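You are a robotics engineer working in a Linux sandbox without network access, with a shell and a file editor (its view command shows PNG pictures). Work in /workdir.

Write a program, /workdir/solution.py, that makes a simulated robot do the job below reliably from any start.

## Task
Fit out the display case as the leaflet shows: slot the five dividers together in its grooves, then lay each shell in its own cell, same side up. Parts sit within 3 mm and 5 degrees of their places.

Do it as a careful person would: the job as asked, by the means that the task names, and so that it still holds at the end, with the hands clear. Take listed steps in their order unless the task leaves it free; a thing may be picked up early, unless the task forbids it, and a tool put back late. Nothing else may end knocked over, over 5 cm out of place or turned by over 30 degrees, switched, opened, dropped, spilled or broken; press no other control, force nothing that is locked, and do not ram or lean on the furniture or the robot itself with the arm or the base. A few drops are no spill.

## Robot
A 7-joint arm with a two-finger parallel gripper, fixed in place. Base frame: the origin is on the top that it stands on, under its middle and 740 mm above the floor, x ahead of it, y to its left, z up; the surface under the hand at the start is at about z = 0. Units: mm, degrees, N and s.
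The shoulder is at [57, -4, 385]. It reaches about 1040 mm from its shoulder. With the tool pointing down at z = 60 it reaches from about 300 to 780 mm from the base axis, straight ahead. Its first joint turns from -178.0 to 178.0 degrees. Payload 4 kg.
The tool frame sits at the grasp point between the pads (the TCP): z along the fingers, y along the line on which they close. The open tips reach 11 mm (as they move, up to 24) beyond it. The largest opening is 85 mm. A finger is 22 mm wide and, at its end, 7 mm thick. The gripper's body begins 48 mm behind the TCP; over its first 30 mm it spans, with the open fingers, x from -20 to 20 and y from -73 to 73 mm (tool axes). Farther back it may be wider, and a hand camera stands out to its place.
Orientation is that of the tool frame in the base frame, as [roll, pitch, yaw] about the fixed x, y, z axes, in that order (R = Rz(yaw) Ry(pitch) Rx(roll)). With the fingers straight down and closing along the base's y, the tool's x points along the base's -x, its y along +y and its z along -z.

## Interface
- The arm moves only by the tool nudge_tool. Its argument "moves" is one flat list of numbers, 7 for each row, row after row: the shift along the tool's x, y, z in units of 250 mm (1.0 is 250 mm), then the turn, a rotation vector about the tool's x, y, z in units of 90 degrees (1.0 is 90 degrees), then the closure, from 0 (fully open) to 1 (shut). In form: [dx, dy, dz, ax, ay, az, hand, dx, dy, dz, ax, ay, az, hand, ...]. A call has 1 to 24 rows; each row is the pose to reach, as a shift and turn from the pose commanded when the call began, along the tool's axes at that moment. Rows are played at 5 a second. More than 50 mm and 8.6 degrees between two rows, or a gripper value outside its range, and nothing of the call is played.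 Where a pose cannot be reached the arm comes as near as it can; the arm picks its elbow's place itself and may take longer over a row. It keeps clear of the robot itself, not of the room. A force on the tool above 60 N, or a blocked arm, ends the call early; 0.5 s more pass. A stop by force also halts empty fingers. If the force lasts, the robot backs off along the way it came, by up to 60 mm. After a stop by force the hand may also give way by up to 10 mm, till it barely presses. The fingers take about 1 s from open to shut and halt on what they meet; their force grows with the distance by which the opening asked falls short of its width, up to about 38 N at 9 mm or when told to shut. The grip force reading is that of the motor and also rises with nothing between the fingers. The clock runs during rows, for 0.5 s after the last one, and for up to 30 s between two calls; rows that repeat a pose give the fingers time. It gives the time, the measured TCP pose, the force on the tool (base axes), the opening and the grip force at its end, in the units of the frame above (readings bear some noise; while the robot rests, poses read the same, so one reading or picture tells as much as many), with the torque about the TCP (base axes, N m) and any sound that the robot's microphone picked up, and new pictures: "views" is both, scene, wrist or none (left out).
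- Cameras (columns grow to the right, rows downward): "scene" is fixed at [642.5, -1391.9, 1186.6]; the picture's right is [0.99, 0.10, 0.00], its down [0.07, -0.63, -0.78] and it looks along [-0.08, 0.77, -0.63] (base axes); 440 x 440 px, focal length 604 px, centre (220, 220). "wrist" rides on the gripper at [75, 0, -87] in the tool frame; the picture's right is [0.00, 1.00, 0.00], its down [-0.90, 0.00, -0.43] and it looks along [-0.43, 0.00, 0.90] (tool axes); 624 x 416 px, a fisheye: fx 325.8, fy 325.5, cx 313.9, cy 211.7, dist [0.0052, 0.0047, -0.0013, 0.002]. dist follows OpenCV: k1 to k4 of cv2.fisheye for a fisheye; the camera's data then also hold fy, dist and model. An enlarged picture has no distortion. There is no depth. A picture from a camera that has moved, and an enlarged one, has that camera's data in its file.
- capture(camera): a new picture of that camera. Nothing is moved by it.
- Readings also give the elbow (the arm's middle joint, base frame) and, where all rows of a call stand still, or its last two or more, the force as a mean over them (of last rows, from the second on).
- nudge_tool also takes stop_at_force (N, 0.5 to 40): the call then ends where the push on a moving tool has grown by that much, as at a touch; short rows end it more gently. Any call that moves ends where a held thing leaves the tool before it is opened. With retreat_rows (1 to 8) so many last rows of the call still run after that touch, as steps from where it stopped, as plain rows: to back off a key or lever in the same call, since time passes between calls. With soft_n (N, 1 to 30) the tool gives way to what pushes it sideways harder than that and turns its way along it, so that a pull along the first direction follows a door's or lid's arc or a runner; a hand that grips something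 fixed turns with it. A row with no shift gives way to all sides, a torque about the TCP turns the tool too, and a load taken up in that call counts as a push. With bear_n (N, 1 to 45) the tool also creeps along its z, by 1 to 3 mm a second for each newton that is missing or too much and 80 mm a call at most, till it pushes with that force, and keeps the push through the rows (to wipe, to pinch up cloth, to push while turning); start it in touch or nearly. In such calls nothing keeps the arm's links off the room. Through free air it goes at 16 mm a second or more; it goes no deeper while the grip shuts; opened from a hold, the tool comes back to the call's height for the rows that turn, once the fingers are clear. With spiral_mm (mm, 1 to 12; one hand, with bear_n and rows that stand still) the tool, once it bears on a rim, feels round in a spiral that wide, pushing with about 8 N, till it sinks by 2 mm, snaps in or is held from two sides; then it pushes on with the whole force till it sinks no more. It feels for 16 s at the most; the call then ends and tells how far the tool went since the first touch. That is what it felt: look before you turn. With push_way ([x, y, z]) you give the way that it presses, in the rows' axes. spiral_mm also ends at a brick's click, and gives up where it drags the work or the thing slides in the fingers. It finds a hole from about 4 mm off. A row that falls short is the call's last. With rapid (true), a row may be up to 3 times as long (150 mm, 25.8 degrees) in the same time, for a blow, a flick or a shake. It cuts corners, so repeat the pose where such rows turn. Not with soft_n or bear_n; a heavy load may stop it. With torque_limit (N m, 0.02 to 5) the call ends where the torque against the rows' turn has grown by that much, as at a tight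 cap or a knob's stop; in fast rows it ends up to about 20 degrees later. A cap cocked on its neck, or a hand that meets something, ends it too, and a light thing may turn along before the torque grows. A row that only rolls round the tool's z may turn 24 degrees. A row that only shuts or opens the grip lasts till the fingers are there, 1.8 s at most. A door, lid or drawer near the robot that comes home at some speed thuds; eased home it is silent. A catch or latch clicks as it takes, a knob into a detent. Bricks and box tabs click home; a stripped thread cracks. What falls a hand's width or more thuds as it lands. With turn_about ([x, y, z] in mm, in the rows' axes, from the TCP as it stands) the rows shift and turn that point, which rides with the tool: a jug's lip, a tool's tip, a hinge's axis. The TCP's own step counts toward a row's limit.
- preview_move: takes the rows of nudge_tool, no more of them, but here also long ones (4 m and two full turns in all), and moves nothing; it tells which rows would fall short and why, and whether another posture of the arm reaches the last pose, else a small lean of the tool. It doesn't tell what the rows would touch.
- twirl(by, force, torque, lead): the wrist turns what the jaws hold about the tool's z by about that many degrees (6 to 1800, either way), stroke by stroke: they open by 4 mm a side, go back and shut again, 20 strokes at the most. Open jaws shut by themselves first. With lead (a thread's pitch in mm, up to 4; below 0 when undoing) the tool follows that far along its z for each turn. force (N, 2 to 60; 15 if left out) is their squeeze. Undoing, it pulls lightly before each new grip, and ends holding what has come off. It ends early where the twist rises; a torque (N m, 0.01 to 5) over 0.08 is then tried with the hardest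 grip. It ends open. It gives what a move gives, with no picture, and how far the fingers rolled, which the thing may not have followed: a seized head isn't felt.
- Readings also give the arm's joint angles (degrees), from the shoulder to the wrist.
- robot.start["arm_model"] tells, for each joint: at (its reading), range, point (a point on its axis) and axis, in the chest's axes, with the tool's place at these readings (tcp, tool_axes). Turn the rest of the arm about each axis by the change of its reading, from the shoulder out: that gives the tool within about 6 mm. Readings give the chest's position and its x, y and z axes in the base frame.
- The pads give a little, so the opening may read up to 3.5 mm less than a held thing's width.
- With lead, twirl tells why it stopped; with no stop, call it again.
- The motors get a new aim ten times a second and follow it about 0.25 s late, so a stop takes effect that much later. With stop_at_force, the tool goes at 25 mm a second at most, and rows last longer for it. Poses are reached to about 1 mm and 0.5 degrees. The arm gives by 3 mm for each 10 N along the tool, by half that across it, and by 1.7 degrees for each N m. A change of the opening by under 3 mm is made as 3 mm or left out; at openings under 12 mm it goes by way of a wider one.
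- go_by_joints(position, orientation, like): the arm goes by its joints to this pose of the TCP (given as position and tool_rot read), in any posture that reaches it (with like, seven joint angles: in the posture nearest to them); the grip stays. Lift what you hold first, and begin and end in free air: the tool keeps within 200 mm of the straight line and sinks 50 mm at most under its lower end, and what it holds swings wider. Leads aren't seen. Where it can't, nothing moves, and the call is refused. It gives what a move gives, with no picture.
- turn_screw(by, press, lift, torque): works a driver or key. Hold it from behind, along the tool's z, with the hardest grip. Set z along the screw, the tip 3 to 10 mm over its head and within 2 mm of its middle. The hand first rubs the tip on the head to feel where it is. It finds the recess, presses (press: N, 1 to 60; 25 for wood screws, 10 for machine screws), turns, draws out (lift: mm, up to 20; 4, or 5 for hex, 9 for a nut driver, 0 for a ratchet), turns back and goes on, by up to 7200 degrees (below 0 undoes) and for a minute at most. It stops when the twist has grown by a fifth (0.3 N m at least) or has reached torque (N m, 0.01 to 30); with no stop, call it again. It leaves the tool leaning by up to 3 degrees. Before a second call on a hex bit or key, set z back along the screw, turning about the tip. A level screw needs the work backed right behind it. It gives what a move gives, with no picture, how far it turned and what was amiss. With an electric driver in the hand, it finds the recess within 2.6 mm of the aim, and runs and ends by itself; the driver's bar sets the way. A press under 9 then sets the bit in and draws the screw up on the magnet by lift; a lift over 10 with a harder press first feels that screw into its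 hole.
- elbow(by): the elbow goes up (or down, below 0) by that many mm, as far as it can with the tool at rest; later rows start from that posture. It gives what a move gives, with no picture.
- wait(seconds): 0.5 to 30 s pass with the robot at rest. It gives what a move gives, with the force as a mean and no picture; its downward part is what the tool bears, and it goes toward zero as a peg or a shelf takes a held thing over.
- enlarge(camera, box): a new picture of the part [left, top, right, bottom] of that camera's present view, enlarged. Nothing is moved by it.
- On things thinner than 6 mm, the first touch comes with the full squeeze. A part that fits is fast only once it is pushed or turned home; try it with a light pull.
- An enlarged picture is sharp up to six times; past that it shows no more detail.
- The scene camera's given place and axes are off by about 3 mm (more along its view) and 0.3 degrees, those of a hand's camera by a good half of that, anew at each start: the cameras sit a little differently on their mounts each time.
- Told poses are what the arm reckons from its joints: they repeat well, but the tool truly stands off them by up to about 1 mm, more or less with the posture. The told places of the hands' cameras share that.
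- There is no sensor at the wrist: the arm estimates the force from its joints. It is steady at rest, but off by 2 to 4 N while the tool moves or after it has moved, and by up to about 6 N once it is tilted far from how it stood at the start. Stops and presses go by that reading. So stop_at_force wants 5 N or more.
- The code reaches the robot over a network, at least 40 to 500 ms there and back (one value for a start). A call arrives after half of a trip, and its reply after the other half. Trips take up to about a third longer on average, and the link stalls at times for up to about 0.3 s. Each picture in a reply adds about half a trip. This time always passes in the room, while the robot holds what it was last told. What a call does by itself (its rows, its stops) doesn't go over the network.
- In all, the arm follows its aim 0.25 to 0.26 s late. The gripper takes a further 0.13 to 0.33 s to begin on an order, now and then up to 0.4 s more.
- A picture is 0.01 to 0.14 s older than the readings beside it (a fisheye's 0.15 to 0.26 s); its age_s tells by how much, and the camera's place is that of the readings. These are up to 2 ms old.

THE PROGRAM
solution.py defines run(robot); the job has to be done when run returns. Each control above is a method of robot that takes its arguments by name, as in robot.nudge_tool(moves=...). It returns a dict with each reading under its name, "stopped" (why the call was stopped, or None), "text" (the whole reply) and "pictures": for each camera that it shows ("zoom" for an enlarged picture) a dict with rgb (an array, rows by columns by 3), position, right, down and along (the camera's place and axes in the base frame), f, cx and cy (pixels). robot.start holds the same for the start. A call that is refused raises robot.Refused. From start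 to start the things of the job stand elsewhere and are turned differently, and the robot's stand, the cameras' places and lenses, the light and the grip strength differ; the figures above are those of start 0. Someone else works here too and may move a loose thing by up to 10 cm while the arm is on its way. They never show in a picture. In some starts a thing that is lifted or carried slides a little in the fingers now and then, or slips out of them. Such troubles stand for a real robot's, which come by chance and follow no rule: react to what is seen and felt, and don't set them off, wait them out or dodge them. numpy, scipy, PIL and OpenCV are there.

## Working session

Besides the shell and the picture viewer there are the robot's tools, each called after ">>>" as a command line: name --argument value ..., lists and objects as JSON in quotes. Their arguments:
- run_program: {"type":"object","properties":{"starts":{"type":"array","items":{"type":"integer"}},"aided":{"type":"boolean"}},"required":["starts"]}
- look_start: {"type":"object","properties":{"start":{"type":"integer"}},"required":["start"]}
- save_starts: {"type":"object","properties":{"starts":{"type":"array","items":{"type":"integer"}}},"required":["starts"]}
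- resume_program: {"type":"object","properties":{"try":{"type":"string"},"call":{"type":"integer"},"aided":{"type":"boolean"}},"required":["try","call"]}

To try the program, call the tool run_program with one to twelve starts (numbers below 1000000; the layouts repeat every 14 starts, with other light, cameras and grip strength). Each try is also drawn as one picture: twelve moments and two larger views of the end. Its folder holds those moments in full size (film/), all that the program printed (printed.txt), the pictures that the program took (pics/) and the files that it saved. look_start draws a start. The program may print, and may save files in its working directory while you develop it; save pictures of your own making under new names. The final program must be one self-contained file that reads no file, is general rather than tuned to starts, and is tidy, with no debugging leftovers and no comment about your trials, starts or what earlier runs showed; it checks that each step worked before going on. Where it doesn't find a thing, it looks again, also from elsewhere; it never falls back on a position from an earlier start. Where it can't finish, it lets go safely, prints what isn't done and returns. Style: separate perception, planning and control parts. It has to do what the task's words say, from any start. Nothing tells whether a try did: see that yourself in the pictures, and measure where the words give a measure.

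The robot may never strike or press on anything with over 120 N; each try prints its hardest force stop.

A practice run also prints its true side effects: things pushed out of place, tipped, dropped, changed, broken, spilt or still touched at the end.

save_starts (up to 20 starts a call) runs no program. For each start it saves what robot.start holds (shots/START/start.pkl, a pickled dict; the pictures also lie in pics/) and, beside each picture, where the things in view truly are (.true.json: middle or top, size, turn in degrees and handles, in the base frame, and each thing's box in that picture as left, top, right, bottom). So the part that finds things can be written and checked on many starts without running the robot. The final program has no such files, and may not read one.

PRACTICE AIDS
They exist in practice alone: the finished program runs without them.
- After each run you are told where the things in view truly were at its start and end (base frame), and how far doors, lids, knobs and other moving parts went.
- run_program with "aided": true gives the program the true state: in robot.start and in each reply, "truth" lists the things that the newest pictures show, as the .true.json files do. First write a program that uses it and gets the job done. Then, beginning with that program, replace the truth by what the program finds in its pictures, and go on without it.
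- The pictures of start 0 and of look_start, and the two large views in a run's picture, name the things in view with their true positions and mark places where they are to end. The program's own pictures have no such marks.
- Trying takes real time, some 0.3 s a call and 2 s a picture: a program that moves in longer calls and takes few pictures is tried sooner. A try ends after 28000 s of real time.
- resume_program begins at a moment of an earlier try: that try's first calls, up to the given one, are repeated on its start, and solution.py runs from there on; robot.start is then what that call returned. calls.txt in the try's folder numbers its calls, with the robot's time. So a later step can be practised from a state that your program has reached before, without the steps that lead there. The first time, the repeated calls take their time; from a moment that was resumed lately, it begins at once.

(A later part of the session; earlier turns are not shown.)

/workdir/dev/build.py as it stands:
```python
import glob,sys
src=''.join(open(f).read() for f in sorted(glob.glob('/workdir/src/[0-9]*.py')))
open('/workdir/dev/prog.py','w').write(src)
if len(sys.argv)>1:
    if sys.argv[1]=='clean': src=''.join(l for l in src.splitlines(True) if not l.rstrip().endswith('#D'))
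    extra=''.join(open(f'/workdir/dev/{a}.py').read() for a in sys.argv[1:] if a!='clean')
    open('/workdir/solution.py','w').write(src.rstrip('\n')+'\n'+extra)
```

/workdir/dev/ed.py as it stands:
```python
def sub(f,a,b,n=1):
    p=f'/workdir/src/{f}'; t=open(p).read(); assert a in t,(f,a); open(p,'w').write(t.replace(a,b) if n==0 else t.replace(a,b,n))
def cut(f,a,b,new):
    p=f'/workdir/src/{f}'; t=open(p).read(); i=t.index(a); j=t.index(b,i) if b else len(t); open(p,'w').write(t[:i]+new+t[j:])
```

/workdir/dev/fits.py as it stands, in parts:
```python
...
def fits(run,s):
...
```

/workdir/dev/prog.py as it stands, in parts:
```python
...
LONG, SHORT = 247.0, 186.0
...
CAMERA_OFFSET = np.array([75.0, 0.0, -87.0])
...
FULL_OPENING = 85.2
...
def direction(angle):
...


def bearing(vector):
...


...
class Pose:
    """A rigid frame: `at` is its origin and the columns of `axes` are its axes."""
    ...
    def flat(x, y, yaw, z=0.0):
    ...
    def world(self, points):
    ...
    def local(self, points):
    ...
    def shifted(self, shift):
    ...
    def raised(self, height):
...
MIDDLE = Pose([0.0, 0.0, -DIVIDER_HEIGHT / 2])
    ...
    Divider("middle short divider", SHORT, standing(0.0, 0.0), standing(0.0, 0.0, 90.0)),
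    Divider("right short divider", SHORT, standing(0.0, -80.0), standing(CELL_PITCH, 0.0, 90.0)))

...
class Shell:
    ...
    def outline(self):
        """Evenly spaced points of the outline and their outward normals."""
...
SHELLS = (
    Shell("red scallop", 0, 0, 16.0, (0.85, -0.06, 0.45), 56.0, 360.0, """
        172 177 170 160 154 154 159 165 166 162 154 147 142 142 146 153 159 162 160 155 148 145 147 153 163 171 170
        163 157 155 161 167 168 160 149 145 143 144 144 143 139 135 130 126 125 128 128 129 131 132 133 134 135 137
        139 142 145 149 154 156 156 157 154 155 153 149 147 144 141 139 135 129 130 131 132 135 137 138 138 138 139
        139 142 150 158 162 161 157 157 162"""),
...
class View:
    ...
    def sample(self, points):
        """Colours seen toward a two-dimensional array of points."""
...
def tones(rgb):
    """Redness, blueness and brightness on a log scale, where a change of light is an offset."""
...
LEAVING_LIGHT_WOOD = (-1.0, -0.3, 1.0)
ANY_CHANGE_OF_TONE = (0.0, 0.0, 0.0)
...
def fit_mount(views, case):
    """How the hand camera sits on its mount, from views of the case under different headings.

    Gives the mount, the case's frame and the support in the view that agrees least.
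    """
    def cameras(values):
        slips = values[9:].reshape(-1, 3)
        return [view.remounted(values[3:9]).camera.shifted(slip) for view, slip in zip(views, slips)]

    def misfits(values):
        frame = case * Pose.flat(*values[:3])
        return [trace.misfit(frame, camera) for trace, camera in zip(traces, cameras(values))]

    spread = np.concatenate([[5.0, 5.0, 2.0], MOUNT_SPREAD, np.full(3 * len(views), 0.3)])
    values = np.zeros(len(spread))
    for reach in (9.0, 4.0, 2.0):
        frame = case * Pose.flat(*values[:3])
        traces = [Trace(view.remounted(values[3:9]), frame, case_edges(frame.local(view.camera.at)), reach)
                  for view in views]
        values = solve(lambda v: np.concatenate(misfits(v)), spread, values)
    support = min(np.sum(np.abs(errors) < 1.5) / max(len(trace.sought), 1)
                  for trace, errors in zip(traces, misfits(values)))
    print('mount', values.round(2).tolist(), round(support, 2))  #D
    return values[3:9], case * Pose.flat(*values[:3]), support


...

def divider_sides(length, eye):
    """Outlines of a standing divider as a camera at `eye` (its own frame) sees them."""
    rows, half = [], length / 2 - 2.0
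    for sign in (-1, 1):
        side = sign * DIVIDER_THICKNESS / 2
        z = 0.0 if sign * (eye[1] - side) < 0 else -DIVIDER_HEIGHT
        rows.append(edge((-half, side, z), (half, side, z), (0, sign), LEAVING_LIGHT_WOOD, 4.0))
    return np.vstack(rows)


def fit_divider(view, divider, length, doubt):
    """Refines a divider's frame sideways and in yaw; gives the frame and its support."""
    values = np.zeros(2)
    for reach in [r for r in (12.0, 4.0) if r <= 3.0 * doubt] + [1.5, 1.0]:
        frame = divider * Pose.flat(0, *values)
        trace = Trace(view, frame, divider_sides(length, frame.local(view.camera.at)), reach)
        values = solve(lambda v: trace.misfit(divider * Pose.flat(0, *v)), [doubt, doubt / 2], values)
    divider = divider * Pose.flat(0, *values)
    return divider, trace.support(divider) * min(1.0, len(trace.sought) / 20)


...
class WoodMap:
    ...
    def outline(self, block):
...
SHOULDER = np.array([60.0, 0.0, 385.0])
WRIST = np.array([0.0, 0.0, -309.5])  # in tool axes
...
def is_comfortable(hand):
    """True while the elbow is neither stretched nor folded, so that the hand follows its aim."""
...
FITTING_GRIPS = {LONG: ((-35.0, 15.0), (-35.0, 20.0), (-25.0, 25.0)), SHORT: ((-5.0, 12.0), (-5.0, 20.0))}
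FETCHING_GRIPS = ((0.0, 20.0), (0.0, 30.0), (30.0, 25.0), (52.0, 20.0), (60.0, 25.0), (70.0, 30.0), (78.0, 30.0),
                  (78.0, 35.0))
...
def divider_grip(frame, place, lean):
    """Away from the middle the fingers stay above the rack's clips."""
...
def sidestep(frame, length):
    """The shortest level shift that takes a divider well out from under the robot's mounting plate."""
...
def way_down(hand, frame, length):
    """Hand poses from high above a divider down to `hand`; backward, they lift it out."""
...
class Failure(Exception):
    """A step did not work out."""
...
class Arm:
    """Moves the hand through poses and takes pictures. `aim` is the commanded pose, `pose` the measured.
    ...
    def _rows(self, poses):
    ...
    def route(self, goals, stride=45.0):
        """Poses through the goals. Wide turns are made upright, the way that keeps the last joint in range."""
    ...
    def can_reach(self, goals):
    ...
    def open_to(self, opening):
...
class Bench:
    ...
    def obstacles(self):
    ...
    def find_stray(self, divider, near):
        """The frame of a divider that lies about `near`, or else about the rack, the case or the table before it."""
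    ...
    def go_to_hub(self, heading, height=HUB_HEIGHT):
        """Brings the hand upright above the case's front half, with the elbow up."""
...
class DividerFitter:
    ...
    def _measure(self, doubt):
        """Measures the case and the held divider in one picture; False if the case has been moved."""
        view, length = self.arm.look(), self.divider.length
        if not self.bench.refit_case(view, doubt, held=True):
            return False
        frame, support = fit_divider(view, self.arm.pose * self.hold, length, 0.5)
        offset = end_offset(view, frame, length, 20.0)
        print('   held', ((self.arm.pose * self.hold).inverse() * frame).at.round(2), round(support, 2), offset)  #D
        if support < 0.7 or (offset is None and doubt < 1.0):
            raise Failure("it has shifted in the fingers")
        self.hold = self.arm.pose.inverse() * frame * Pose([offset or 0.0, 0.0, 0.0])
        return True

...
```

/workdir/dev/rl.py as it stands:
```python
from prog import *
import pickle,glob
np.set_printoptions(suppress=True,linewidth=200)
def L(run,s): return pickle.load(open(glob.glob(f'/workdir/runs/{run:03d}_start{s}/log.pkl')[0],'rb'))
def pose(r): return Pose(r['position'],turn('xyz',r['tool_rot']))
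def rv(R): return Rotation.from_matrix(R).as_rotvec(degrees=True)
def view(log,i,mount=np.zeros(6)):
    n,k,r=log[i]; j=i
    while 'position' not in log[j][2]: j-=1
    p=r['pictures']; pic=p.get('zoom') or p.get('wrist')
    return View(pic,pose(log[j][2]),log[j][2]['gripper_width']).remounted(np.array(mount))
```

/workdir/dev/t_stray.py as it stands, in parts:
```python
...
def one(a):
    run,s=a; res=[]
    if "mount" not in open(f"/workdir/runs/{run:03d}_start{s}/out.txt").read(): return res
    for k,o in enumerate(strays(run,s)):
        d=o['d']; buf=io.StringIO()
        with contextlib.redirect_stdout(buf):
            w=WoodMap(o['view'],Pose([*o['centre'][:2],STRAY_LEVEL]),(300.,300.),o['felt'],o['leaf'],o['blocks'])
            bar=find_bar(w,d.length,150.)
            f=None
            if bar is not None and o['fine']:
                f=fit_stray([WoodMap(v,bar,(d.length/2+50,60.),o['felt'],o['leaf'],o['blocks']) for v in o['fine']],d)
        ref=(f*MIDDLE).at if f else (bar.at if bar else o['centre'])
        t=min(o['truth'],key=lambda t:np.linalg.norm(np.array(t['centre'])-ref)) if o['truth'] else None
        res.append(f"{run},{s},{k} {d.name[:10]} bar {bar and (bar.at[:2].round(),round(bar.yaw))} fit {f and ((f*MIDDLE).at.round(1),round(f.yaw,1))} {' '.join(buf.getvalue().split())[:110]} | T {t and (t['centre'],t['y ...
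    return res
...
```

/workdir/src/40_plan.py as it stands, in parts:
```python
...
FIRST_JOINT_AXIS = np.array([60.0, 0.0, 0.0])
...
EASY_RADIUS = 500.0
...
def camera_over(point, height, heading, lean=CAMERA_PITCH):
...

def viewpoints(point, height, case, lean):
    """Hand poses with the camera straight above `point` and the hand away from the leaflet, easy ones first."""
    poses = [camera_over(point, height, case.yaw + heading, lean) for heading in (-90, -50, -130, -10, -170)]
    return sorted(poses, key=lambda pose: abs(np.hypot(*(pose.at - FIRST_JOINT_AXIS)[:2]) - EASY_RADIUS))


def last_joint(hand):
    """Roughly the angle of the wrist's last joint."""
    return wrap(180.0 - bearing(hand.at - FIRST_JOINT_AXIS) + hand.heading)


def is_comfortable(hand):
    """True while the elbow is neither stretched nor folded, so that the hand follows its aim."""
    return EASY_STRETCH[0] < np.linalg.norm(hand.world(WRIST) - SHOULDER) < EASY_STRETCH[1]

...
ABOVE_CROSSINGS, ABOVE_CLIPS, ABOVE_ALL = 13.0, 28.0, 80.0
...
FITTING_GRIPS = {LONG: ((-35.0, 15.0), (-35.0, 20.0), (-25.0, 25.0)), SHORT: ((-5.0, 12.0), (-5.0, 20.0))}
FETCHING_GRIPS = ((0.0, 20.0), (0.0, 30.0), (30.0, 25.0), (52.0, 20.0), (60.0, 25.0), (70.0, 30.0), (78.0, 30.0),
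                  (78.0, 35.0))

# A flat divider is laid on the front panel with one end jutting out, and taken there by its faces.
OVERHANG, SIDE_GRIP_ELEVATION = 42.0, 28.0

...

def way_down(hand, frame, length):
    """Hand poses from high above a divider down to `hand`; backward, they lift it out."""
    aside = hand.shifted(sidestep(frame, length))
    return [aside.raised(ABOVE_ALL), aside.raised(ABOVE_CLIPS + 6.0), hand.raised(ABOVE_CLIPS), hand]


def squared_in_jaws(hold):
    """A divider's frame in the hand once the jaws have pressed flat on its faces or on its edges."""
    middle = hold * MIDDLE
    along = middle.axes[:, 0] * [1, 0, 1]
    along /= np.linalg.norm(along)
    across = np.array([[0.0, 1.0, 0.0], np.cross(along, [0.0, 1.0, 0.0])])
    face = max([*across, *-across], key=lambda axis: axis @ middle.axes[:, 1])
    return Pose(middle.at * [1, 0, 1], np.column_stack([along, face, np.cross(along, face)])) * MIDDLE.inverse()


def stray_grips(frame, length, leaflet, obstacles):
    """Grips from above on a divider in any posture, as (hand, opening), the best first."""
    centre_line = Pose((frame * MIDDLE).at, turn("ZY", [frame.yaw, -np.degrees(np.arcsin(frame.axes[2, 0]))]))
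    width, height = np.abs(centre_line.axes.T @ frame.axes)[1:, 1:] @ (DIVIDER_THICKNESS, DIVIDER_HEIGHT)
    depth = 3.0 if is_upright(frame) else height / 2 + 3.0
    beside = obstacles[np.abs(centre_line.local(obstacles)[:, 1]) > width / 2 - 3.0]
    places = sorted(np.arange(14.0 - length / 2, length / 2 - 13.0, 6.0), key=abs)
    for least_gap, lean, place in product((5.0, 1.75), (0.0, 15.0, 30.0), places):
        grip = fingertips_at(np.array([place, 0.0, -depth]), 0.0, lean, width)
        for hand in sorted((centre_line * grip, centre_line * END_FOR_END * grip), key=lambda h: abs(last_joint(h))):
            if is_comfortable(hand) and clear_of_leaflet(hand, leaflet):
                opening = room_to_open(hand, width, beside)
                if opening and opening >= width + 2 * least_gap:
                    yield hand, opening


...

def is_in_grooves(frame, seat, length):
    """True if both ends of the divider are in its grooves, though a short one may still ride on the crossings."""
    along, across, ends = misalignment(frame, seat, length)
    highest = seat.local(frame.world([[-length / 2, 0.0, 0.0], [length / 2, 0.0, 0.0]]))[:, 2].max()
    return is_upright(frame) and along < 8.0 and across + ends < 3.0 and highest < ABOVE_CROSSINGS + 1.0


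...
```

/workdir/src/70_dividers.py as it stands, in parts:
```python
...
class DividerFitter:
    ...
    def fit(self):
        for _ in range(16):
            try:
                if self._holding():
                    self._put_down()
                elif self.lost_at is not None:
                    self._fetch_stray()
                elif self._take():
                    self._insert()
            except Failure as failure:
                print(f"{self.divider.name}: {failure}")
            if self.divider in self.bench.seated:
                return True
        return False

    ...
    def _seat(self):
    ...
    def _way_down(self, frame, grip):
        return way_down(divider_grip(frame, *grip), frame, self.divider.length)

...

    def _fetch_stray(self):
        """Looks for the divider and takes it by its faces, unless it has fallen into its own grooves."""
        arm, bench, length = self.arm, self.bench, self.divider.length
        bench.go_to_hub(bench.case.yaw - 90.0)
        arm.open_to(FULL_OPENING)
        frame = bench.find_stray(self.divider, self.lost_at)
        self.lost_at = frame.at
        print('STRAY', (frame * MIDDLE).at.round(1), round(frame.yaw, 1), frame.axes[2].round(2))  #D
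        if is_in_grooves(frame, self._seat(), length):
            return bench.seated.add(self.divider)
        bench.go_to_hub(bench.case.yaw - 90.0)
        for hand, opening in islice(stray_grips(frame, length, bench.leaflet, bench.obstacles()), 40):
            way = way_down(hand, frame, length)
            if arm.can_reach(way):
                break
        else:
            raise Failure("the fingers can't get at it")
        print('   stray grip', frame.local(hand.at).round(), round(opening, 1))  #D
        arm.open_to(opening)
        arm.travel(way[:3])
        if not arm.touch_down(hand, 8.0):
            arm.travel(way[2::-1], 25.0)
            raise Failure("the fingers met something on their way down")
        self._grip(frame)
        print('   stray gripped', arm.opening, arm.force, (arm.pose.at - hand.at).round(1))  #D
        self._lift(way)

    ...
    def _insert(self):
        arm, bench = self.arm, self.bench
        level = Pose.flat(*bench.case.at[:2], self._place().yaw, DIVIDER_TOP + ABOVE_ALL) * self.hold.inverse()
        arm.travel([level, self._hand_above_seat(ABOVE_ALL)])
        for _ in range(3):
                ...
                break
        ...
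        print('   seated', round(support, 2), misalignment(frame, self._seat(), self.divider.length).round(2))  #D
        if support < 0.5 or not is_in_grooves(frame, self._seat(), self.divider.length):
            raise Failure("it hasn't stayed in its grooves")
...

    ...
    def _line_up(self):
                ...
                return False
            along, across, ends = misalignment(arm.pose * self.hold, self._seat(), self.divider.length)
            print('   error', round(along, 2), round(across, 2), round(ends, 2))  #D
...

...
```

```bash
cd /workdir/dev; python3 - <<'E'
from ed import *
sub('26_divider.py','def divider_sides(length, eye):','def divider_sides(length, eye, contrast):')
sub('26_divider.py','(0, sign), LEAVING_LIGHT_WOOD, 4.0)','(0, sign), contrast, 4.0)')
sub('26_divider.py','def fit_divider(view, divider, length, doubt):','def fit_divider(view, divider, length, doubt, contrast=LEAVING_LIGHT_WOOD):')
sub('26_divider.py','frame.local(view.camera.at)), reach)','frame.local(view.camera.at), contrast), reach)')
sub('70_dividers.py','fit_divider(view, self.arm.pose * self.hold, length, 0.5)','fit_divider(view, self.arm.pose * self.hold, length, 0.5, ANY_CHANGE_OF_TONE)')
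sub('70_dividers.py','if support < 0.7 or (offset','if support < 0.6 or (offset')
E
python3 build.py; grep -HE "DIVIDER (right short|short 3|4)" ../runs/*/out.txt | grep -vE "\(-5.0, 12.0\)" | sed -E 's/..\/runs\///; s/out.txt:\[[0-9]+ [0-9]+s\] DIVIDER//; s/right short divider//; s/ +/ /g' | cut -c1-60 | sort -u | tail -24 | paste - -; python3 - <<'E'
from prog import *
f=Pose.flat(32,221,2,30)
G=FITTING_GRIPS[SHORT]+FETCHING_GRIPS
for g in sorted(G,key=lambda e: not is_comfortable(divider_grip(f,*e))):
    h=divider_grip(f,*g); print(g,h.at.round(),h.world(WRIST).round(),round(np.linalg.norm(h.world(WRIST)-SHOULDER)),h.world(CAMERA_OFFSET).round(),sidestep(f,SHORT).round())
E
```

```text
013_start101/ 40 grip -35 20	013_start102/ 40 grip -35 20
018_start200/ (0.0, 30.0)	018_start203/ (52.0, 20.0)
019_start301/ (52.0, 20.0)	019_start302/ (-5.0, 20.0)
020_start303/ (0.0, 30.0) [50. 0. 0.]	020_start305/ (0.0, 30.0) [40. 0. 0.]
024_start401/ (70.0, 30.0) [55. 0. 0.]	024_start402/ (60.0, 25.0) [30. 0. 0.]
024_start403/ (60.0, 25.0) [40. 0. 0.]	024_start404/ (60.0, 25.0) [20. 0. 0.]
024_start405/ (60.0, 25.0) [ 0. 40. 0.]	024_start406/ (70.0, 30.0) [60. 0. 0.]
024_start407/ (0.0, 30.0) [45. 0. 0.]	024_start408/ (60.0, 25.0) [ 0. 40. 0.]
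024_start409/ (70.0, 30.0) [40. 0. 0.]	024_start410/ (60.0, 25.0) [35. 0. 0.]
024_start411/ (70.0, 30.0) [30. 0. 0.]	
(0.0, 30.0) [ 45. 221.  41.] [199. 227. 309.] 277 [ 23. 221. 154.] [ 0. 40.  0.]
(30.0, 25.0) [ 73. 222.  41.] [203. 227. 322.] 276 [ 41. 221. 152.] [ 0. 40.  0.]
(60.0, 25.0) [103. 223.  44.] [233. 228. 325.] 293 [ 71. 222. 155.] [ 0. 40.  0.]
(70.0, 30.0) [114. 224.  44.] [269. 229. 312.] 319 [ 93. 223. 157.] [ 0. 40.  0.]
(78.0, 30.0) [122. 224.  44.] [277. 230. 312.] 324 [101. 223. 157.] [ 0. 40.  0.]
(78.0, 35.0) [124. 224.  44.] [302. 230. 297.] 345 [113. 224. 158.] [ 0. 40.  0.]
(-5.0, 12.0) [ 32. 221.  41.] [ 97. 223. 344.] 230 [-23. 219. 141.] [ 0. 40.  0.]
(-5.0, 20.0) [ 36. 221.  41.] [141. 225. 332.] 245 [ -5. 220. 149.] [ 0. 40.  0.]
(0.0, 20.0) [ 41. 221.  41.] [146. 225. 332.] 247 [ -0. 220. 149.] [ 0. 40.  0.]
(52.0, 20.0) [ 93. 223.  44.] [198. 227. 335.] 270 [ 52. 222. 152.] [ 0. 40.  0.]
```

View /workdir/runs/024_start412/film.png

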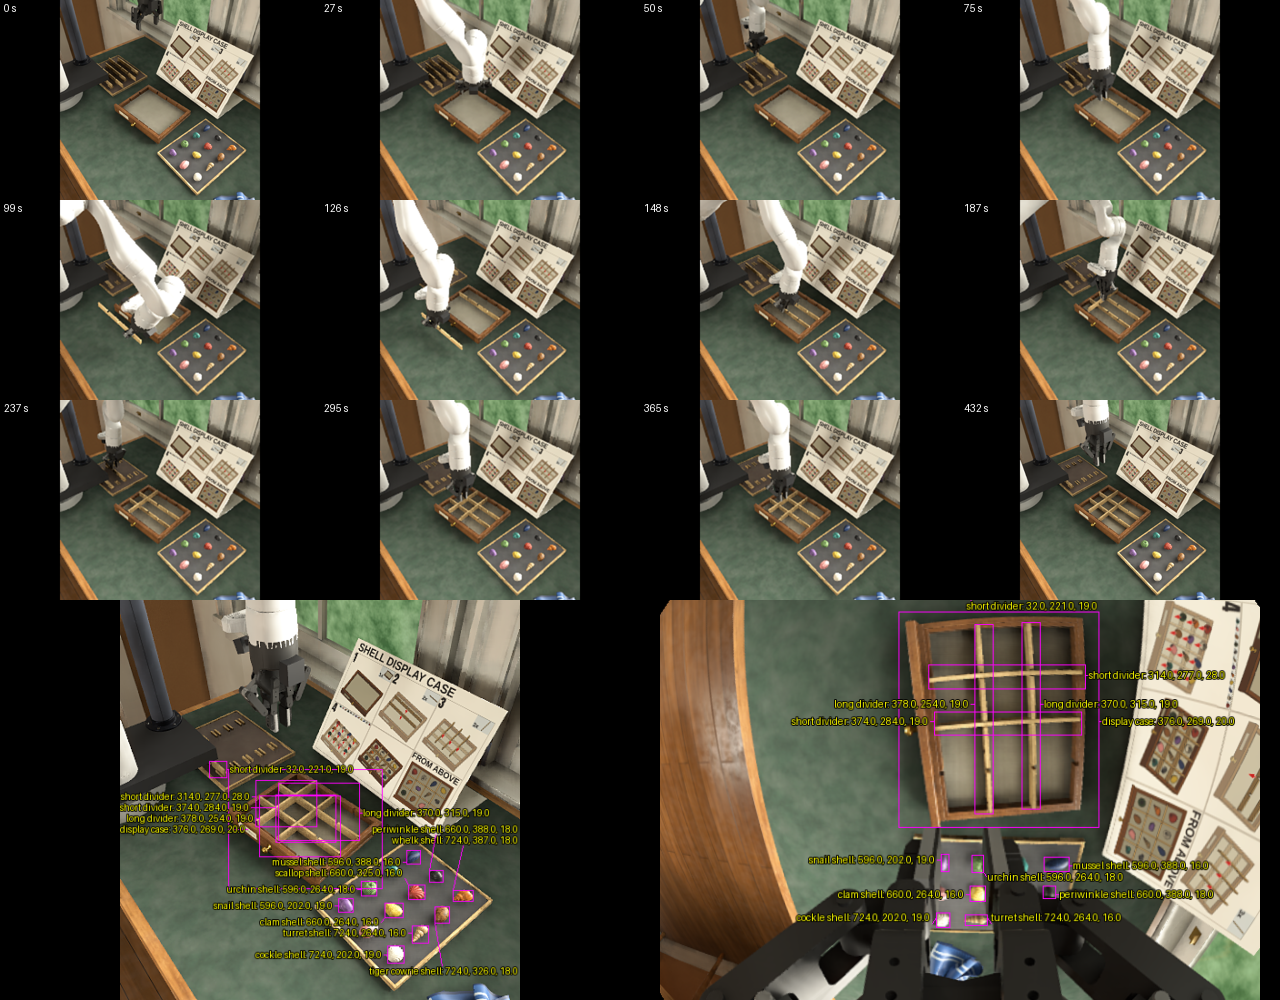

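```bash
cd /workdir/dev; cat > x4.py <<'E'

def run(robot):
    arm=Arm(robot); f=Pose.flat(32,221,2,30); out=[]
    for place in (70,78,85):
        row=''
        for lean in (35,40,45,50,55,60,65):
            h=divider_grip(f,place,lean); p=arm.route(way_down(h,f,SHORT)); e=int(np.ceil(len(p)/24))
            t=robot.preview_move(moves=arm._rows(p[::-1][::e][::-1]))['text']
            import re
            row+=f" {lean}:"+('ok' if 'every row' in t else re.search(r'short by (\d+)',t)[1]+('B' if 'body' in t else 'J'))
        print(place,row)
E
python3 build.py x4
```

```text
(no output)
```

>>> resume_program --try "024_start412" --call 181

```text
start 412: the program ran to its end; ended at 305 s after 21 calls; force stops 0; side effects: none; picture: runs/025_start412/film.png
truly, at the start (base frame, mm): display case middle [376.0, 269.0, 20.0], turned 7.0 degrees; long divider middle [30.0, 261.0, 19.0], turned 2.0 degrees; long divider middle [27.0, 341.0, 19.0], turned 2.0 degrees; short divider middle [32.0, 221.0, 19.0], turned 2.0 degrees; short divider middle [28.0, 301.0, 19.0], turned 2.0 degrees; short divider middle [25.0, 381.0, 19.0], turned 2.0 degrees; scallop shell middle [660.0, 325.0, 16.0], turned 74.0 degrees; cockle shell middle [724.0, 202.0, 19.0], turned 89.0 degrees; mussel shell middle [596.0, 388.0, 16.0], turned 98.0 degrees; clam shell middle [660.0, 264.0, 16.0], turned 113.0 degrees; whelk shell middle [724.0, 387.0, 18.0], turned 72.0 degrees; snail shell middle [596.0, 202.0, 19.0], turned 65.0 degrees; turret shell middle [724.0, 264.0, 16.0], turned 100.0 degrees; periwinkle shell middle [660.0, 388.0, 18.0], turned 85.0 degrees; urchin shell middle [596.0, 264.0, 18.0], turned 76.0 degrees; tiger cowrie shell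 middle [724.0, 326.0, 18.0], turned 111.0 degrees
truly, at the end (base frame, mm): display case middle [376.0, 269.0, 20.0], turned 7.0 degrees; long divider middle [378.0, 254.0, 19.0], turned 7.0 degrees; long divider middle [370.0, 315.0, 19.0], turned 7.0 degrees; short divider middle [32.0, 221.0, 19.0], turned 2.0 degrees; short divider middle [374.0, 284.0, 19.0], turned 97.0 degrees; short divider middle [314.0, 277.0, 27.0], turned 97.0 degrees; scallop shell middle [660.0, 325.0, 16.0], turned 74.0 degrees; cockle shell middle [724.0, 202.0, 19.0], turned 89.0 degrees; mussel shell middle [596.0, 388.0, 16.0], turned 98.0 degrees; clam shell middle [660.0, 264.0, 16.0], turned 113.0 degrees; whelk shell middle [724.0, 387.0, 18.0], turned 72.0 degrees; snail shell middle [596.0, 202.0, 19.0], turned 65.0 degrees; turret shell middle [724.0, 264.0, 16.0], turned 100.0 degrees; periwinkle shell middle [660.0, 388.0, 18.0], turned 85.0 degrees; urchin shell middle [596.0, 264.0, 18.0], turned 76.0 degrees; tiger cowrie shell middle [724.0, 326.0, 18.0], turned 111.0 degrees
70  35:32B 40:15B 45:15B 50:15B 55:15B 60:15B 65:15B
78  35:15B 40:15B 45:15B 50:15B 55:15B 60:15B 65:14B
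85  35:14B 40:13B 45:9B 50:9B 55:8B 60:8B 65:8B
```

```bash
cd /workdir/dev; cat > x4.py <<'E'

def run(robot):
    import re
    arm=Arm(robot); f=Pose.flat(32,221,2,30); out=[]
    for draw in (20,35,50):
      for place in (70,78,85):
        row=''
        for lean in (30,35,45,55):
            h=divider_grip(f,place,lean); d=draw*direction(2); w=way_down(h.shifted(d),f.shifted(d),SHORT)[:3]+[h]; p=arm.route(w,20.); e=int(np.ceil(len(p)/24))
            t=robot.preview_move(moves=arm._rows(p[-24:]))['text']
            row+=f" {lean}:"+('ok' if 'every row' in t else re.search(r'row (\d+)',t)[1]+'/'+str(min(24,len(p)))+'-'+re.search(r'short by (\d+)',t)[1]+('B' if 'body' in t else 'J'))
        print(draw,place,row)
E
python3 build.py x4
```

```text
(no output)
```

>>> resume_program --try "024_start412" --call 181

```text
start 412: the program ran to its end; ended at 311 s after 36 calls; force stops 0; side effects: none; picture: runs/026_start412/film.png
truly, at the start (base frame, mm): display case middle [376.0, 269.0, 20.0], turned 7.0 degrees; long divider middle [30.0, 261.0, 19.0], turned 2.0 degrees; long divider middle [27.0, 341.0, 19.0], turned 2.0 degrees; short divider middle [32.0, 221.0, 19.0], turned 2.0 degrees; short divider middle [28.0, 301.0, 19.0], turned 2.0 degrees; short divider middle [25.0, 381.0, 19.0], turned 2.0 degrees; scallop shell middle [660.0, 325.0, 16.0], turned 74.0 degrees; cockle shell middle [724.0, 202.0, 19.0], turned 89.0 degrees; mussel shell middle [596.0, 388.0, 16.0], turned 98.0 degrees; clam shell middle [660.0, 264.0, 16.0], turned 113.0 degrees; whelk shell middle [724.0, 387.0, 18.0], turned 72.0 degrees; snail shell middle [596.0, 202.0, 19.0], turned 65.0 degrees; turret shell middle [724.0, 264.0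, 16.0], turned 100.0 degrees; periwinkle shell middle [660.0, 388.0, 18.0], turned 85.0 degrees; urchin shell middle [596.0, 264.0, 18.0], turned 76.0 degrees; tiger cowrie shell middle [724.0, 326.0, 18.0], turned 111.0 degrees
truly, at the end (base frame, mm): display case middle [376.0, 269.0, 20.0], turned 7.0 degrees; long divider middle [378.0, 254.0, 19.0], turned 7.0 degrees; long divider middle [370.0, 315.0, 19.0], turned 7.0 degrees; short divider middle [32.0, 221.0, 19.0], turned 2.0 degrees; short divider middle [374.0, 284.0, 19.0], turned 97.0 degrees; short divider middle [314.0, 277.0, 27.0], turned 97.0 degrees; scallop shell middle [660.0, 325.0, 16.0], turned 74.0 degrees; cockle shell middle [724.0, 202.0, 19.0], turned 89.0 degrees; mussel shell middle [596.0, 388.0, 16.0], turned 98.0 degrees; clam shell middle [660.0, 264.0, 16.0], turned 113.0 degrees; whelk shell middle [724.0, 387.0, 18.0], turned 72.0 degrees; snail shell middle [596.0, 202.0, 19.0], turned 65.0 degrees; turret shell middle [724.0, 264.0, 16.0], turned 100.0 degrees; periwinkle shell middle [660.0, 388.0, 18.0], turned 85.0 degrees; urchin shell middle [596.0, 264.0, 18.0], turned 76.0 degrees; tiger cowrie shell middle [724.0, 326.0, 18.0], turned 111.0 degrees
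20 70  30:19/21-7B 35:21/21-11B 45:ok 55:ok
20 78  30:ok 35:ok 45:ok 55:ok
20 85  30:ok 35:ok 45:ok 55:ok
35 70  30:21/21-13B 35:21/21-8B 45:ok 55:ok
35 78  30:ok 35:ok 45:ok 55:ok
35 85  30:ok 35:ok 45:ok 55:ok
50 70  30:21/21-12B 35:21/21-7B 45:ok 55:ok
50 78  30:ok 35:ok 45:ok 55:ok
50 85  30:ok 35:ok 45:ok 55:ok
```

```bash
cd /workdir/dev; python3 - <<'E'
from ed import *
cut('40_plan.py','def way_down','def squared_in_jaws','''def way_down(hand, frame, length, draw):
    """Hand poses from high above a divider down to `hand`; backward, they lift it and `draw` it along a little."""
    drawn = draw * direction(hand.heading)
    aside = hand.shifted(drawn + sidestep(frame.shifted(drawn), length))
    return [aside.raised(ABOVE_ALL), aside.raised(ABOVE_CLIPS + 6.0), hand.shifted(drawn).raised(ABOVE_CLIPS), hand]


''')
cut('40_plan.py','FETCHING_GRIPS = ','# A flat divider is laid','''FETCHING_GRIPS = ((0.0, 20.0), (0.0, 30.0), (30.0, 25.0), (52.0, 20.0), (60.0, 25.0), (70.0, 30.0), (78.0, 30.0),
                  (78.0, 35.0), (78.0, 45.0), (84.0, 55.0))
DRAW = 20.0  # for a divider that is taken by its end, beside the mounting plate

''')
cut('40_plan.py','    for least_gap, lean, place in product','        grip = fingertips_at','''    choices = sorted(product(places, (0.0, 15.0, 30.0, 45.0)), key=lambda each: abs(each[0]) + 2.0 * each[1])
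    for least_gap, (place, lean) in product((5.0, 1.75), choices):
''')
sub('40_plan.py','places = sorted(np.arange(14.0 - length / 2, length / 2 - 13.0, 6.0), key=abs)','places = np.linspace(14.0 - length / 2, length / 2 - 14.0, 29)')
sub('70_dividers.py','        return way_down(divider_grip(frame, *grip), frame, self.divider.length)','        return way_down(divider_grip(frame, *grip), frame, self.divider.length, DRAW if grip[0] >= 70.0 else 0.0)')
cut('70_dividers.py','    def _fetch_stray','        print(\'   stray grip\'','''    def _find(self):
        """Looks for the divider and takes it, unless it has fallen into its own grooves or its own clips."""
        bench, length = self.bench, self.divider.length
        bench.go_to_hub(bench.case.yaw - 90.0)
        self.arm.open_to(FULL_OPENING)
        frame = bench.find_stray(self.divider, self.lost_at)
        print('STRAY', (frame * MIDDLE).at.round(1), round(frame.yaw, 1), frame.axes[2].round(2))  #D
        slot = bench.rack * self.divider.slot
        slot = slot * Pose([slot.local(frame.at)[0], 0.0, 0.0])
        if is_in_grooves(frame, self._seat(), length, ABOVE_CROSSINGS + 1.0):
            bench.seated.add(self.divider)
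        elif is_in_grooves(frame, slot, length, 5.0):
            self.stood, self.lost_at = slot, None
        else:
            self.lost_at = frame.at
            self._fetch_stray(frame)

    def _fetch_stray(self, frame):
        arm, bench, length = self.arm, self.bench, self.divider.length
        bench.go_to_hub(bench.case.yaw - 90.0)
        grips = list(islice(stray_grips(frame, length, bench.leaflet, bench.obstacles()), 120))
        for draw, (hand, opening) in product((0.0, DRAW), grips):
            way = way_down(hand, frame, length, draw)
            if arm.can_reach(way):
                break
        else:
            raise Failure("the fingers can't get at it")
''')
sub('70_dividers.py','                    self._fetch_stray()','                    self._find()')
sub('70_dividers.py','not is_in_grooves(frame, self._seat(), self.divider.length):','not is_in_grooves(frame, self._seat(), self.divider.length, ABOVE_CROSSINGS):')
cut('40_plan.py','def is_in_grooves','    along, across','''def is_in_grooves(frame, seat, length, proud):
    """True if both ends of the divider are in the grooves or clips of `seat`, and no more than `proud` above it."""
''')
sub('40_plan.py','highest < ABOVE_CROSSINGS + 1.0','highest < proud')
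cut('40_plan.py','def viewpoints','def last_joint','''def viewpoints(point, height, case, lean):
    """Hand poses with the camera above `point` and the hand away from the leaflet, easy ones first.

    Later ones look from further out or further in, for a point that is too near or too far.
    """
    radial = (point - FIRST_JOINT_AXIS) * [1, 1, 0]
    toward_easy = np.sign(EASY_RADIUS - np.linalg.norm(radial)) * direction(bearing(radial))
    for shift in (0.0, 50.0, 100.0, 160.0):
        hands = [camera_over(point + shift * toward_easy, height, case.yaw + heading, lean)
                 for heading in (-90, -50, -130, -10, -170)]
        yield from sorted(hands, key=lambda hand: abs(np.hypot(*(hand.at - FIRST_JOINT_AXIS)[:2]) - EASY_RADIUS))


''')
E
python3 build.py; N=30 ./rep.sh 24 402 | cut -c1-420; for s in 401 403 405 406 407 408 409 410; do N=6 ./rep.sh 24 $s | grep -v parked | cut -c1-330; done
```

```text
== 024_start402
[149 214s]    parked [-17.   19.5  -4.6  99.4   1.7  61.3  60.5]
[181 272s]    parked [-16.6  19.3  -3.9  99.7   1.5  61.   60.7]
[544 891s] pink conch: it is nowhere to be seen
[567 979s] pink conch: it is nowhere to be seen
[590 1068s] pink conch: it is nowhere to be seen
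[613 1156s] pink conch: it is nowhere to be seen
[636 1242s] pink conch: it is nowhere to be seen
[703 1393s] yellow clam: it is nowhere to be seen
[760 1536s] pink conch: it is nowhere to be seen
[783 1617s] pink conch: it is nowhere to be seen
[806 1698s] pink conch: it is nowhere to be seen
[829 1778s] pink conch: it is nowhere to be seen
[852 1861s] pink conch: it is nowhere to be seen
[871 1940s] pink conch: it is nowhere to be seen
[883 1969s] not done: pink conch
scal 0.5 -0.4 -0.0; 0.3 -0.2 0.1; cock -0.1 0.6 0.3; 0.1 0.9 0.1; muss -0.4 0.7 2.2; -0.2 0.4 0.2; 0.4 0.4 0.0; clam 0.1 -0. 0.4; -0.1 0.1 0.0; whel 0.7 0.6 -1.1; 0.6 0.7 -1.1; snai 0.9 0.2 0.6; 1. 0.2 0.6; turr 1.3 0.2 0.5; 1.4 0.2 0.6; peri 1. 0.1 1.7; 1.2 0. 1.5; urch 0.8 0.8 2.6; 0.3 0.2 1.2; 0.2 -0. -0.6; cowr 0.8 0.7 0.5; 2. 0.8 0.4; turb 0.6 1.2 -0.3; 0.9 1.3 -0.3; 
== 024_start401
[602 963s] done
scal 0.2 -0.1 -0.1; -0.2 0.1 -0.1; cock -0.7 -0.1 0.4; -0.2 -0.2 0.4; muss 0.5 -0.3 1.5; 0.5 -0.4 1.4; clam 0.1 1.8 -1.5; 0.4 0.1 -0.2; 0.4 -0. -0.2; whel 0.3 0.2 -1.7; 0.2 -0. -1.7; snai 1. 0.9 -0.2; 1. 0.7 -0.2; turr -0.6 0.6 -0.3; -0.5 0.6 -0.3; peri -0.1 0.6 1.0; 0. 0.5 1.0; urch 0.5 0.6 0.1; 0.5 0.4 -0.3; cowr 0.2 0.4 -6.6;
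== 024_start403
[109 140s]   STOP stopped in row 4: the held thing left the tool; the commanded pose is now the measured one [290.4 246.   68.4] [290.3 246.1  68.8] [ 27.7  46.  -11.3 12
[109 140s] left short divider: the arm stopped on its way
[507 718s] green urchin: the fingers missed it
scal 0.7 0.8 -1.1; 1. 1.1 -1.2; cock 0.3 -1.7 -5.0; -0.7 0.4 -0.0; -1. 0.3 -0.0; muss 1.3 0.1 -0.0; 1.1 -0. -0.0; clam 1.4 -0.8 -0.0; 0. 1. -0.0; 0.2 0.8 -0.2; whel 0.5 0.2 -1.1; 0.6 0.3 -1.2; snai 1.1 0.2 0.4; 1. 0.5 0.4; turr 0.4 0.7 0.3; 0.8 0.6 0.2; peri 0.6 0.4 1.3; 0.5 0.4 0.9; urch 0.4 0.1 -0.7; 0.2 0.2 -1.5; cowr -0.5 0.
== 024_start405
[47 63s] back long divider: it didn't go into its grooves
[200 248s]   STOP stopped in row 4: the held thing left the tool; the commanded pose is now the measured one [ 77.4 296.5  69.1] [ 77.4 296.4  68.8] [ 62.4  46.  -16.  13
[200 248s] middle short divider: the arm stopped on its way
[457 614s] orange whelk: the fingers missed it
scal 0.3 -0.2 -0.6; 0.1 -0. -0.6; cock 0.6 -0.1 0.1; 0.5 -0. 0.1; muss 0.6 -0.1 1.6; 0.9 0.3 1.6; clam 0.9 -0.3 0.2; 0.8 -0.1 0.2; whel 0.5 0.6 -0.6; 0.5 0.5 -0.6; snai 1.6 -0.2 -0.0; 0.5 0.8 1.8; 0.5 0.8 1.8; turr 0.9 -0.2 0.3; 0.9 -0.3 0.2; peri 0.2 1.1 1.9; 0.2 1. 1.8; urch 0.7 0.1 -0.6; 0.7 0. -0.9; cowr 0.1 1.5 -11.0; 0.1 -
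== 024_start406
[587 1046s] done
scal 0.1 -0.2 -1.3; 0.1 0. -1.3; cock 0.3 0.6 0.3; -0. 0.4 0.4; muss 0.2 -0.3 1.1; 0.2 -0.5 1.2; clam 0.7 -1.3 -1.0; 0.9 -1.4 -1.0; whel 0.8 1.2 -1.5; 0.9 1.2 -1.6; snai 2.1 -0.4 -1.2; 0.2 0.3 0.6; 0.3 0.3 0.6; turr 0.5 0.3 0.0; 0.5 0.2 0.0; peri 0.5 0.2 1.2; 0.4 0.3 1.2; urch 0.4 1.1 1.9; 0.5 1.1 0.6; cowr 1.2 0.9 -6.5; 0.3 0.9
== 024_start407
[305 443s] blue mussel: the fingers missed it
[678 965s] done
scal 1.2 -0.1 -1.4; 0.8 0.5 -1.3; cock 1.7 -0.1 0.3; -0.2 0.2 -0.2; -0.2 0.2 -0.2; muss 1.8 -0.4 -0.2; -0.6 -0.5 -0.6; -0.7 -0.8 -0.6; clam 1.1 -1.1 -0.7; 0.1 0.6 -0.7; -0. 0.8 -0.7; whel 1.9 0.2 -0.5; -0.2 0.1 -0.7; -0.1 0.3 -0.8; snai 1.2 0.2 -0.9; 0.9 0.1 -1.0; turr 1.5 0.5 -0.5; -0.3 -0.3 0.0; -0.2 -0.3 0.0; peri 1.7 -0. 0.3
== 024_start408
[30 45s]   STOP stopped in row 7: the held thing left the tool; the commanded pose is now the measured one [341.2 301.8 120.7] [346.1 333.2 120.6] [ 21.5  49.5 -28.8 100.
[30 45s] back long divider: the arm stopped on its way
[495 693s] violet snail: the fingers missed it
[793 1112s] done
scal 0.2 0.8 -0.5; 0.2 0.8 -0.5; cock 0.2 -0.5 0.2; -0.1 0.2 0.2; muss 0.6 0.1 0.3; 0.6 0.1 0.3; clam 0.5 -0.9 -0.1; 0.6 -0.8 -0.2; whel 2.4 0. -3.5; -0.9 1.4 1.6; 0.1 -0.4 0.1; -0.1 -0.3 0.1; snai 0.8 1.1 -0.3; 0.9 1.2 -0.4; turr 0.7 1.1 -0.2; 1.1 1. -0.2; peri 0.8 -0.6 0.9; -0.9 -0.6 1.2; urch 0.8 2.1 5.5; -0.3 -1.7 1.3; 0.4 2
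== 024_start409
[576 1000s] done
scal -0.4 0.4 -0.2; -0.6 0.7 -0.2; cock 0.4 0.4 0.3; 0.4 0.3 0.2; muss 1.4 1. 1.2; -0. -0.4 1.2; 0.1 -0.4 1.1; clam 0.5 -0.9 -0.4; 0.4 -0.9 -0.5; whel 0.3 0.6 -1.5; 0.4 0.5 -1.5; snai 0.1 0.1 -0.4; 0.5 0. -0.5; turr 0.6 0.5 0.6; 0.8 0.5 0.6; peri 0.6 0.4 0.4; 0.6 0.2 0.7; urch 0.3 0.4 2.0; 0.3 0.3 3.2; cowr -0. 0.5 -5.7; 0.6 0.3
== 024_start410
[78 130s]   STOP stopped in row 4: the held thing left the tool; the commanded pose is now the measured one [ 321.  -175.    60.8] [ 321.3 -175.1   61. ] [-48.3  50.1 -16
[78 130s] front long divider: the arm stopped on its way
scal -0.5 -0.2 -0.5; -0.5 0.1 -0.6; cock 0.4 0.6 -2.9; 0.6 0. -0.5; -0. 0.4 -0.4; muss 1.1 0.1 0.8; 1.2 0.1 0.9; clam 0.8 -1.5 0.2; 0.7 0.4 0.2; 0.7 0.5 0.3; whel 1.6 0.5 -1.3; 0.4 0.5 -0.9; 0.3 0.5 -0.8; snai 2.7 0.2 -1.0; 0.2 0.4 -0.3; -0.2 0.4 -0.3; turr 1.3 0.3 -0.1; 1.3 0.3 -0.1; peri 0.8 0.1 0.2; 0.8 0.1 0.3; urch 0.5 0.5 
```

```bash
cd /workdir/dev; for a in 403:507 405:457 407:305 408:495; do s=${a%:*}; i=${a#*:}; grep -B4 -A8 -E "^\[$i .*missed" ../runs/024_start$s/out.txt | grep -E "fit|gripped|missed" | head -4 | cut -c1-90; done; grep -E "conch|clam" ../runs/024_start402/out.txt | grep -v search | head -24 | cut -c1-80 | paste - -;  grep -E "search" ../runs/024_start402/out.txt | head -2 | cut -c1-230
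```

```text
[501 709s]    fit green urchin [ 607.5 -234.1] 45.3 0.59 1.0
[507 718s]    gripped -9.4 [-1.6  0.4 -0.5] [ 0.   0.  -0.9] [-32.8  65.9 -19.1  71.8  24.
[507 718s] green urchin: the fingers missed it
[519 731s]    fit green urchin [ 597.9 -225.3] 64.0 0.0 0.14
[451 605s]    fit orange whelk [723.2 387.1] 12.1 0.5 0.98
[457 614s]    gripped -9.3 [ 1.8 -1.9  0.9] [-0.2  0.2 -0.1] [25.3 74.4 -7.2 48.2  1.  40.
[457 614s] orange whelk: the fingers missed it
[469 627s]    fit orange whelk [726.3 396.8] 60.5 0.0 0.0
[299 433s]    fit blue mussel [ 694.6 -146.9] -6.7 0.58 1.0
[305 443s]    gripped -9.1 [0.1 0.7 0.2] [ 0.4 -0.   0.3] [-21.3  72.5 -21.8  54.3  24.9  
[305 443s] blue mussel: the fingers missed it
[317 456s]    fit blue mussel [ 705.2 -135.8] -19.7 0.0 0.04
[489 684s]    fit violet snail [595.5 200.9] 5.1 0.59 1.0
[495 693s]    gripped -9.0 [-0.9 -0.2 -0.4] [-0.2  0.1 -0.4] [ 19.9  61.6  -1.   78.2   1.
[495 693s] violet snail: the fingers missed it
[507 707s]    fit violet snail [604.3 196.1] -147.0 0.0 0.0
[345 526s]    fit yellow clam [ 653.4 -281.2] 8.2 0.37 1.0	[347 528s]    grip yellow clam -212 0 25.8
[362 550s]    fit yellow clam [598.2 -80.3] -40.9 0.28 1.0	[362 550s] SHELL yellow clam [ 0.1 -0. ] 0.4
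[504 775s]    fit pink conch [ 609.4 -324.5] -3.0 0.5 1.0	[506 777s]    grip pink conch -133 0 25.1
[521 802s]    fit pink conch [ 472.3 -131.4] -41.2 0.23 0.99	[532 821s]    fit pink conch [ 472.5 -131.6] -41.2 0.24 0.98
[544 891s] pink conch: it is nowhere to be seen	[561 946s]    fit pink conch [ 472.1 -131.5] -41.2 0.21 0.99
[567 979s] pink conch: it is nowhere to be seen	[584 1035s]    fit pink conch [ 472.3 -131.6] -41.1 0.19 0.98
[590 1068s] pink conch: it is nowhere to be seen	[607 1124s]    fit pink conch [ 472.2 -131.7] -41.2 0.23 0.97
[613 1156s] pink conch: it is nowhere to be seen	[630 1209s]    fit pink conch [ 472.2 -131.5] -41.2 0.2 0.99
[636 1242s] pink conch: it is nowhere to be seen	[680 1309s]    fit yellow clam [598.1 -80.7] -41.1 0.23 1.0
[691 1328s]    fit yellow clam [598.2 -80.7] -40.9 0.24 1.0	[703 1393s] yellow clam: it is nowhere to be seen
[720 1448s]    fit yellow clam [598.1 -80.6] -41.2 0.29 1.0	[720 1448s] SHELL yellow clam [-0.1  0.1] 0.0
[754 1505s]    fit pink conch [ 472.6 -131.6] -41.3 0.23 0.96	[760 1536s] pink conch: it is nowhere to be seen
[265 398s]   search [ 676. -257.    0.] periwinkle 0.59 cockle 0.55 turret 0.53 urchin 0.52 snail 0.46 conch 0.46 cowrie 0.46 whelk 0.41 mussel 0.41 turban 0.40 clam 0.40 scallop 0.37
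[528 812s]   search [ 472. -132.   19.] cockle 0.68 snail 0.63 cowrie 0.53 turret 0.50 periwinkle 0.45 clam 0.30 conch 0.28 mussel 0.25 urchin 0.21 whelk 0.10 scallop 0.03 turban 0.00
```

```bash
cd /workdir/dev; cat > t_x.py <<'E'
from fits import *
from multiprocessing import Pool
def one(s):
    F,felt=fits(24,s); R=[]
    for i,sh,v,f,sc,sup in F:
        if sup<0.72: continue
        P=f.world(np.vstack([sh.outline[0][::6]*k for k in (.2,.4,.6,.8)])); t=np.median(tones(v.sample(P[None])[0]),0)-felt
        R.append([s,SHELLS.index(sh),sc,sup,*t,felt[2]])
    return R,[(sc,sup) for i,sh,v,f,sc,sup in F if sup<0.85]
with Pool(2) as p: O=p.map(one,[401,402,403,405,406,407,408,409,410])
R=np.array(sum([o[0] for o in O],[]))
for k,sh in enumerate(SHELLS):
    r=R[R[:,1]==k]; print(sh.name[:14].ljust(14),len(r),'sc',r[:,2].min(),np.median(r[:,2]).round(2),'sup',r[:,3].min(),sh.tones,np.median(r[:,4:7],0).round(2),r[:,4:7].min(0).round(2),r[:,4:7].max(0).round(2))
print(sorted(sum([o[1] for o in O],[]),key=lambda x:-x[1])[:30])
r=R[R[:,1]==10]; print([(int(s),round(r[r[:,0]==s][:,6].mean(),2),round(r[r[:,0]==s][0,7],2)) for s in np.unique(r[:,0])])
E
python3 t_x.py | sed 's/np.float64//g; s/ \+/ /g'
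```

```text
red scallop 30 sc 0.2 0.42 sup 0.96 (0.85, -0.06, 0.45) [ 0.9 -0.07 0.16] [ 0.85 -0.09 -0.11] [ 0.91 -0.06 0.9 ]
white cockle 30 sc 0.58 0.68 sup 0.96 (0.15, 0.08, 1.1) [0.16 0.04 0.96] [0.08 0.01 0.79] [0.19 0.14 1.54]
blue mussel 31 sc 0.41 0.51 sup 0.79 (-0.07, 0.47, 0.25) [-0.06 0.47 0.07] [-0.11 0.42 -0.15] [-0.03 0.51 0.7 ]
yellow clam 33 sc 0.23 0.36 sup 0.97 (0.19, -0.46, 0.87) [ 0.27 -0.62 0.76] [ 0.1 -0.66 0.51] [ 0.3 -0.15 1.27]
orange whelk 32 sc 0.34 0.47 sup 0.82 (0.6, -0.56, 0.43) [ 0.65 -0.63 0.17] [ 0.55 -0.66 -0.06] [ 0.68 -0.58 0.75]
violet snail 31 sc 0.34 0.52 sup 0.83 (0.36, 0.48, 0.66) [0.38 0.51 0.49] [0.36 0.49 0.23] [0.4 0.52 0.96]
cream turret 28 sc 0.33 0.44 sup 0.94 (0.28, -0.17, 0.8) [ 0.33 -0.23 0.44] [ 0.22 -0.25 0.25] [ 0.34 -0.15 1.04]
black periwink 28 sc 0.42 0.48 sup 0.85 (0.14, 0.13, -0.05) [ 0.15 0.12 -0.15] [ 0.12 0.11 -0.39] [0.16 0.15 0.34]
green urchin 33 sc 0.3 0.38 sup 0.91 (-0.1, -0.3, 0.52) [-0.09 -0.32 0.31] [-0.11 -0.33 0.17] [-0.08 -0.29 0.81]
tiger cowrie 37 sc 0.31 0.45 sup 0.93 (0.45, -0.34, 0.5) [ 0.49 -0.35 0.24] [ 0.44 -0.36 0.02] [ 0.5 -0.33 0.99]
pink conch 40 sc 0.19 0.29 sup 0.96 (0.31, 0.1, 1.0) [0.49 0.1 0.86] [0.11 0.08 0.61] [0.52 0.13 1.37]
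teal turban 28 sc 0.36 0.47 sup 0.75 (-0.44, 0.07, 0.38) [-0.4 0.05 0.27] [-0.48 0.03 0.05] [-0.31 0.08 0.72]
[(0.46, 0.84), (0.54, 0.84), (0.46, 0.84), (0.41, 0.83), (0.56, 0.83), (0.39, 0.83), (0.49, 0.83), (0.53, 0.83), (0.36, 0.83), (0.48, 0.82), (0.44, 0.82), (0.45, 0.8), (0.44, 0.79), (0.44, 0.79), (0.46, 0.78), (0.47, 0.75), (0.0, 0.14), (0.07, 0.09), (0.0, 0.04), (0.0, 0.0), (0.0, 0.0)]
[(401, (0.84), (4.33)), (402, (0.91), (3.97)), (403, (1.0), (4.34)), (405, (0.82), (4.41)), (406, (0.76), (4.47)), (407, (0.68), (4.52)), (408, (0.87), (4.61)), (409, (0.9), (4.31)), (410, (1.07), (4.1))]
```

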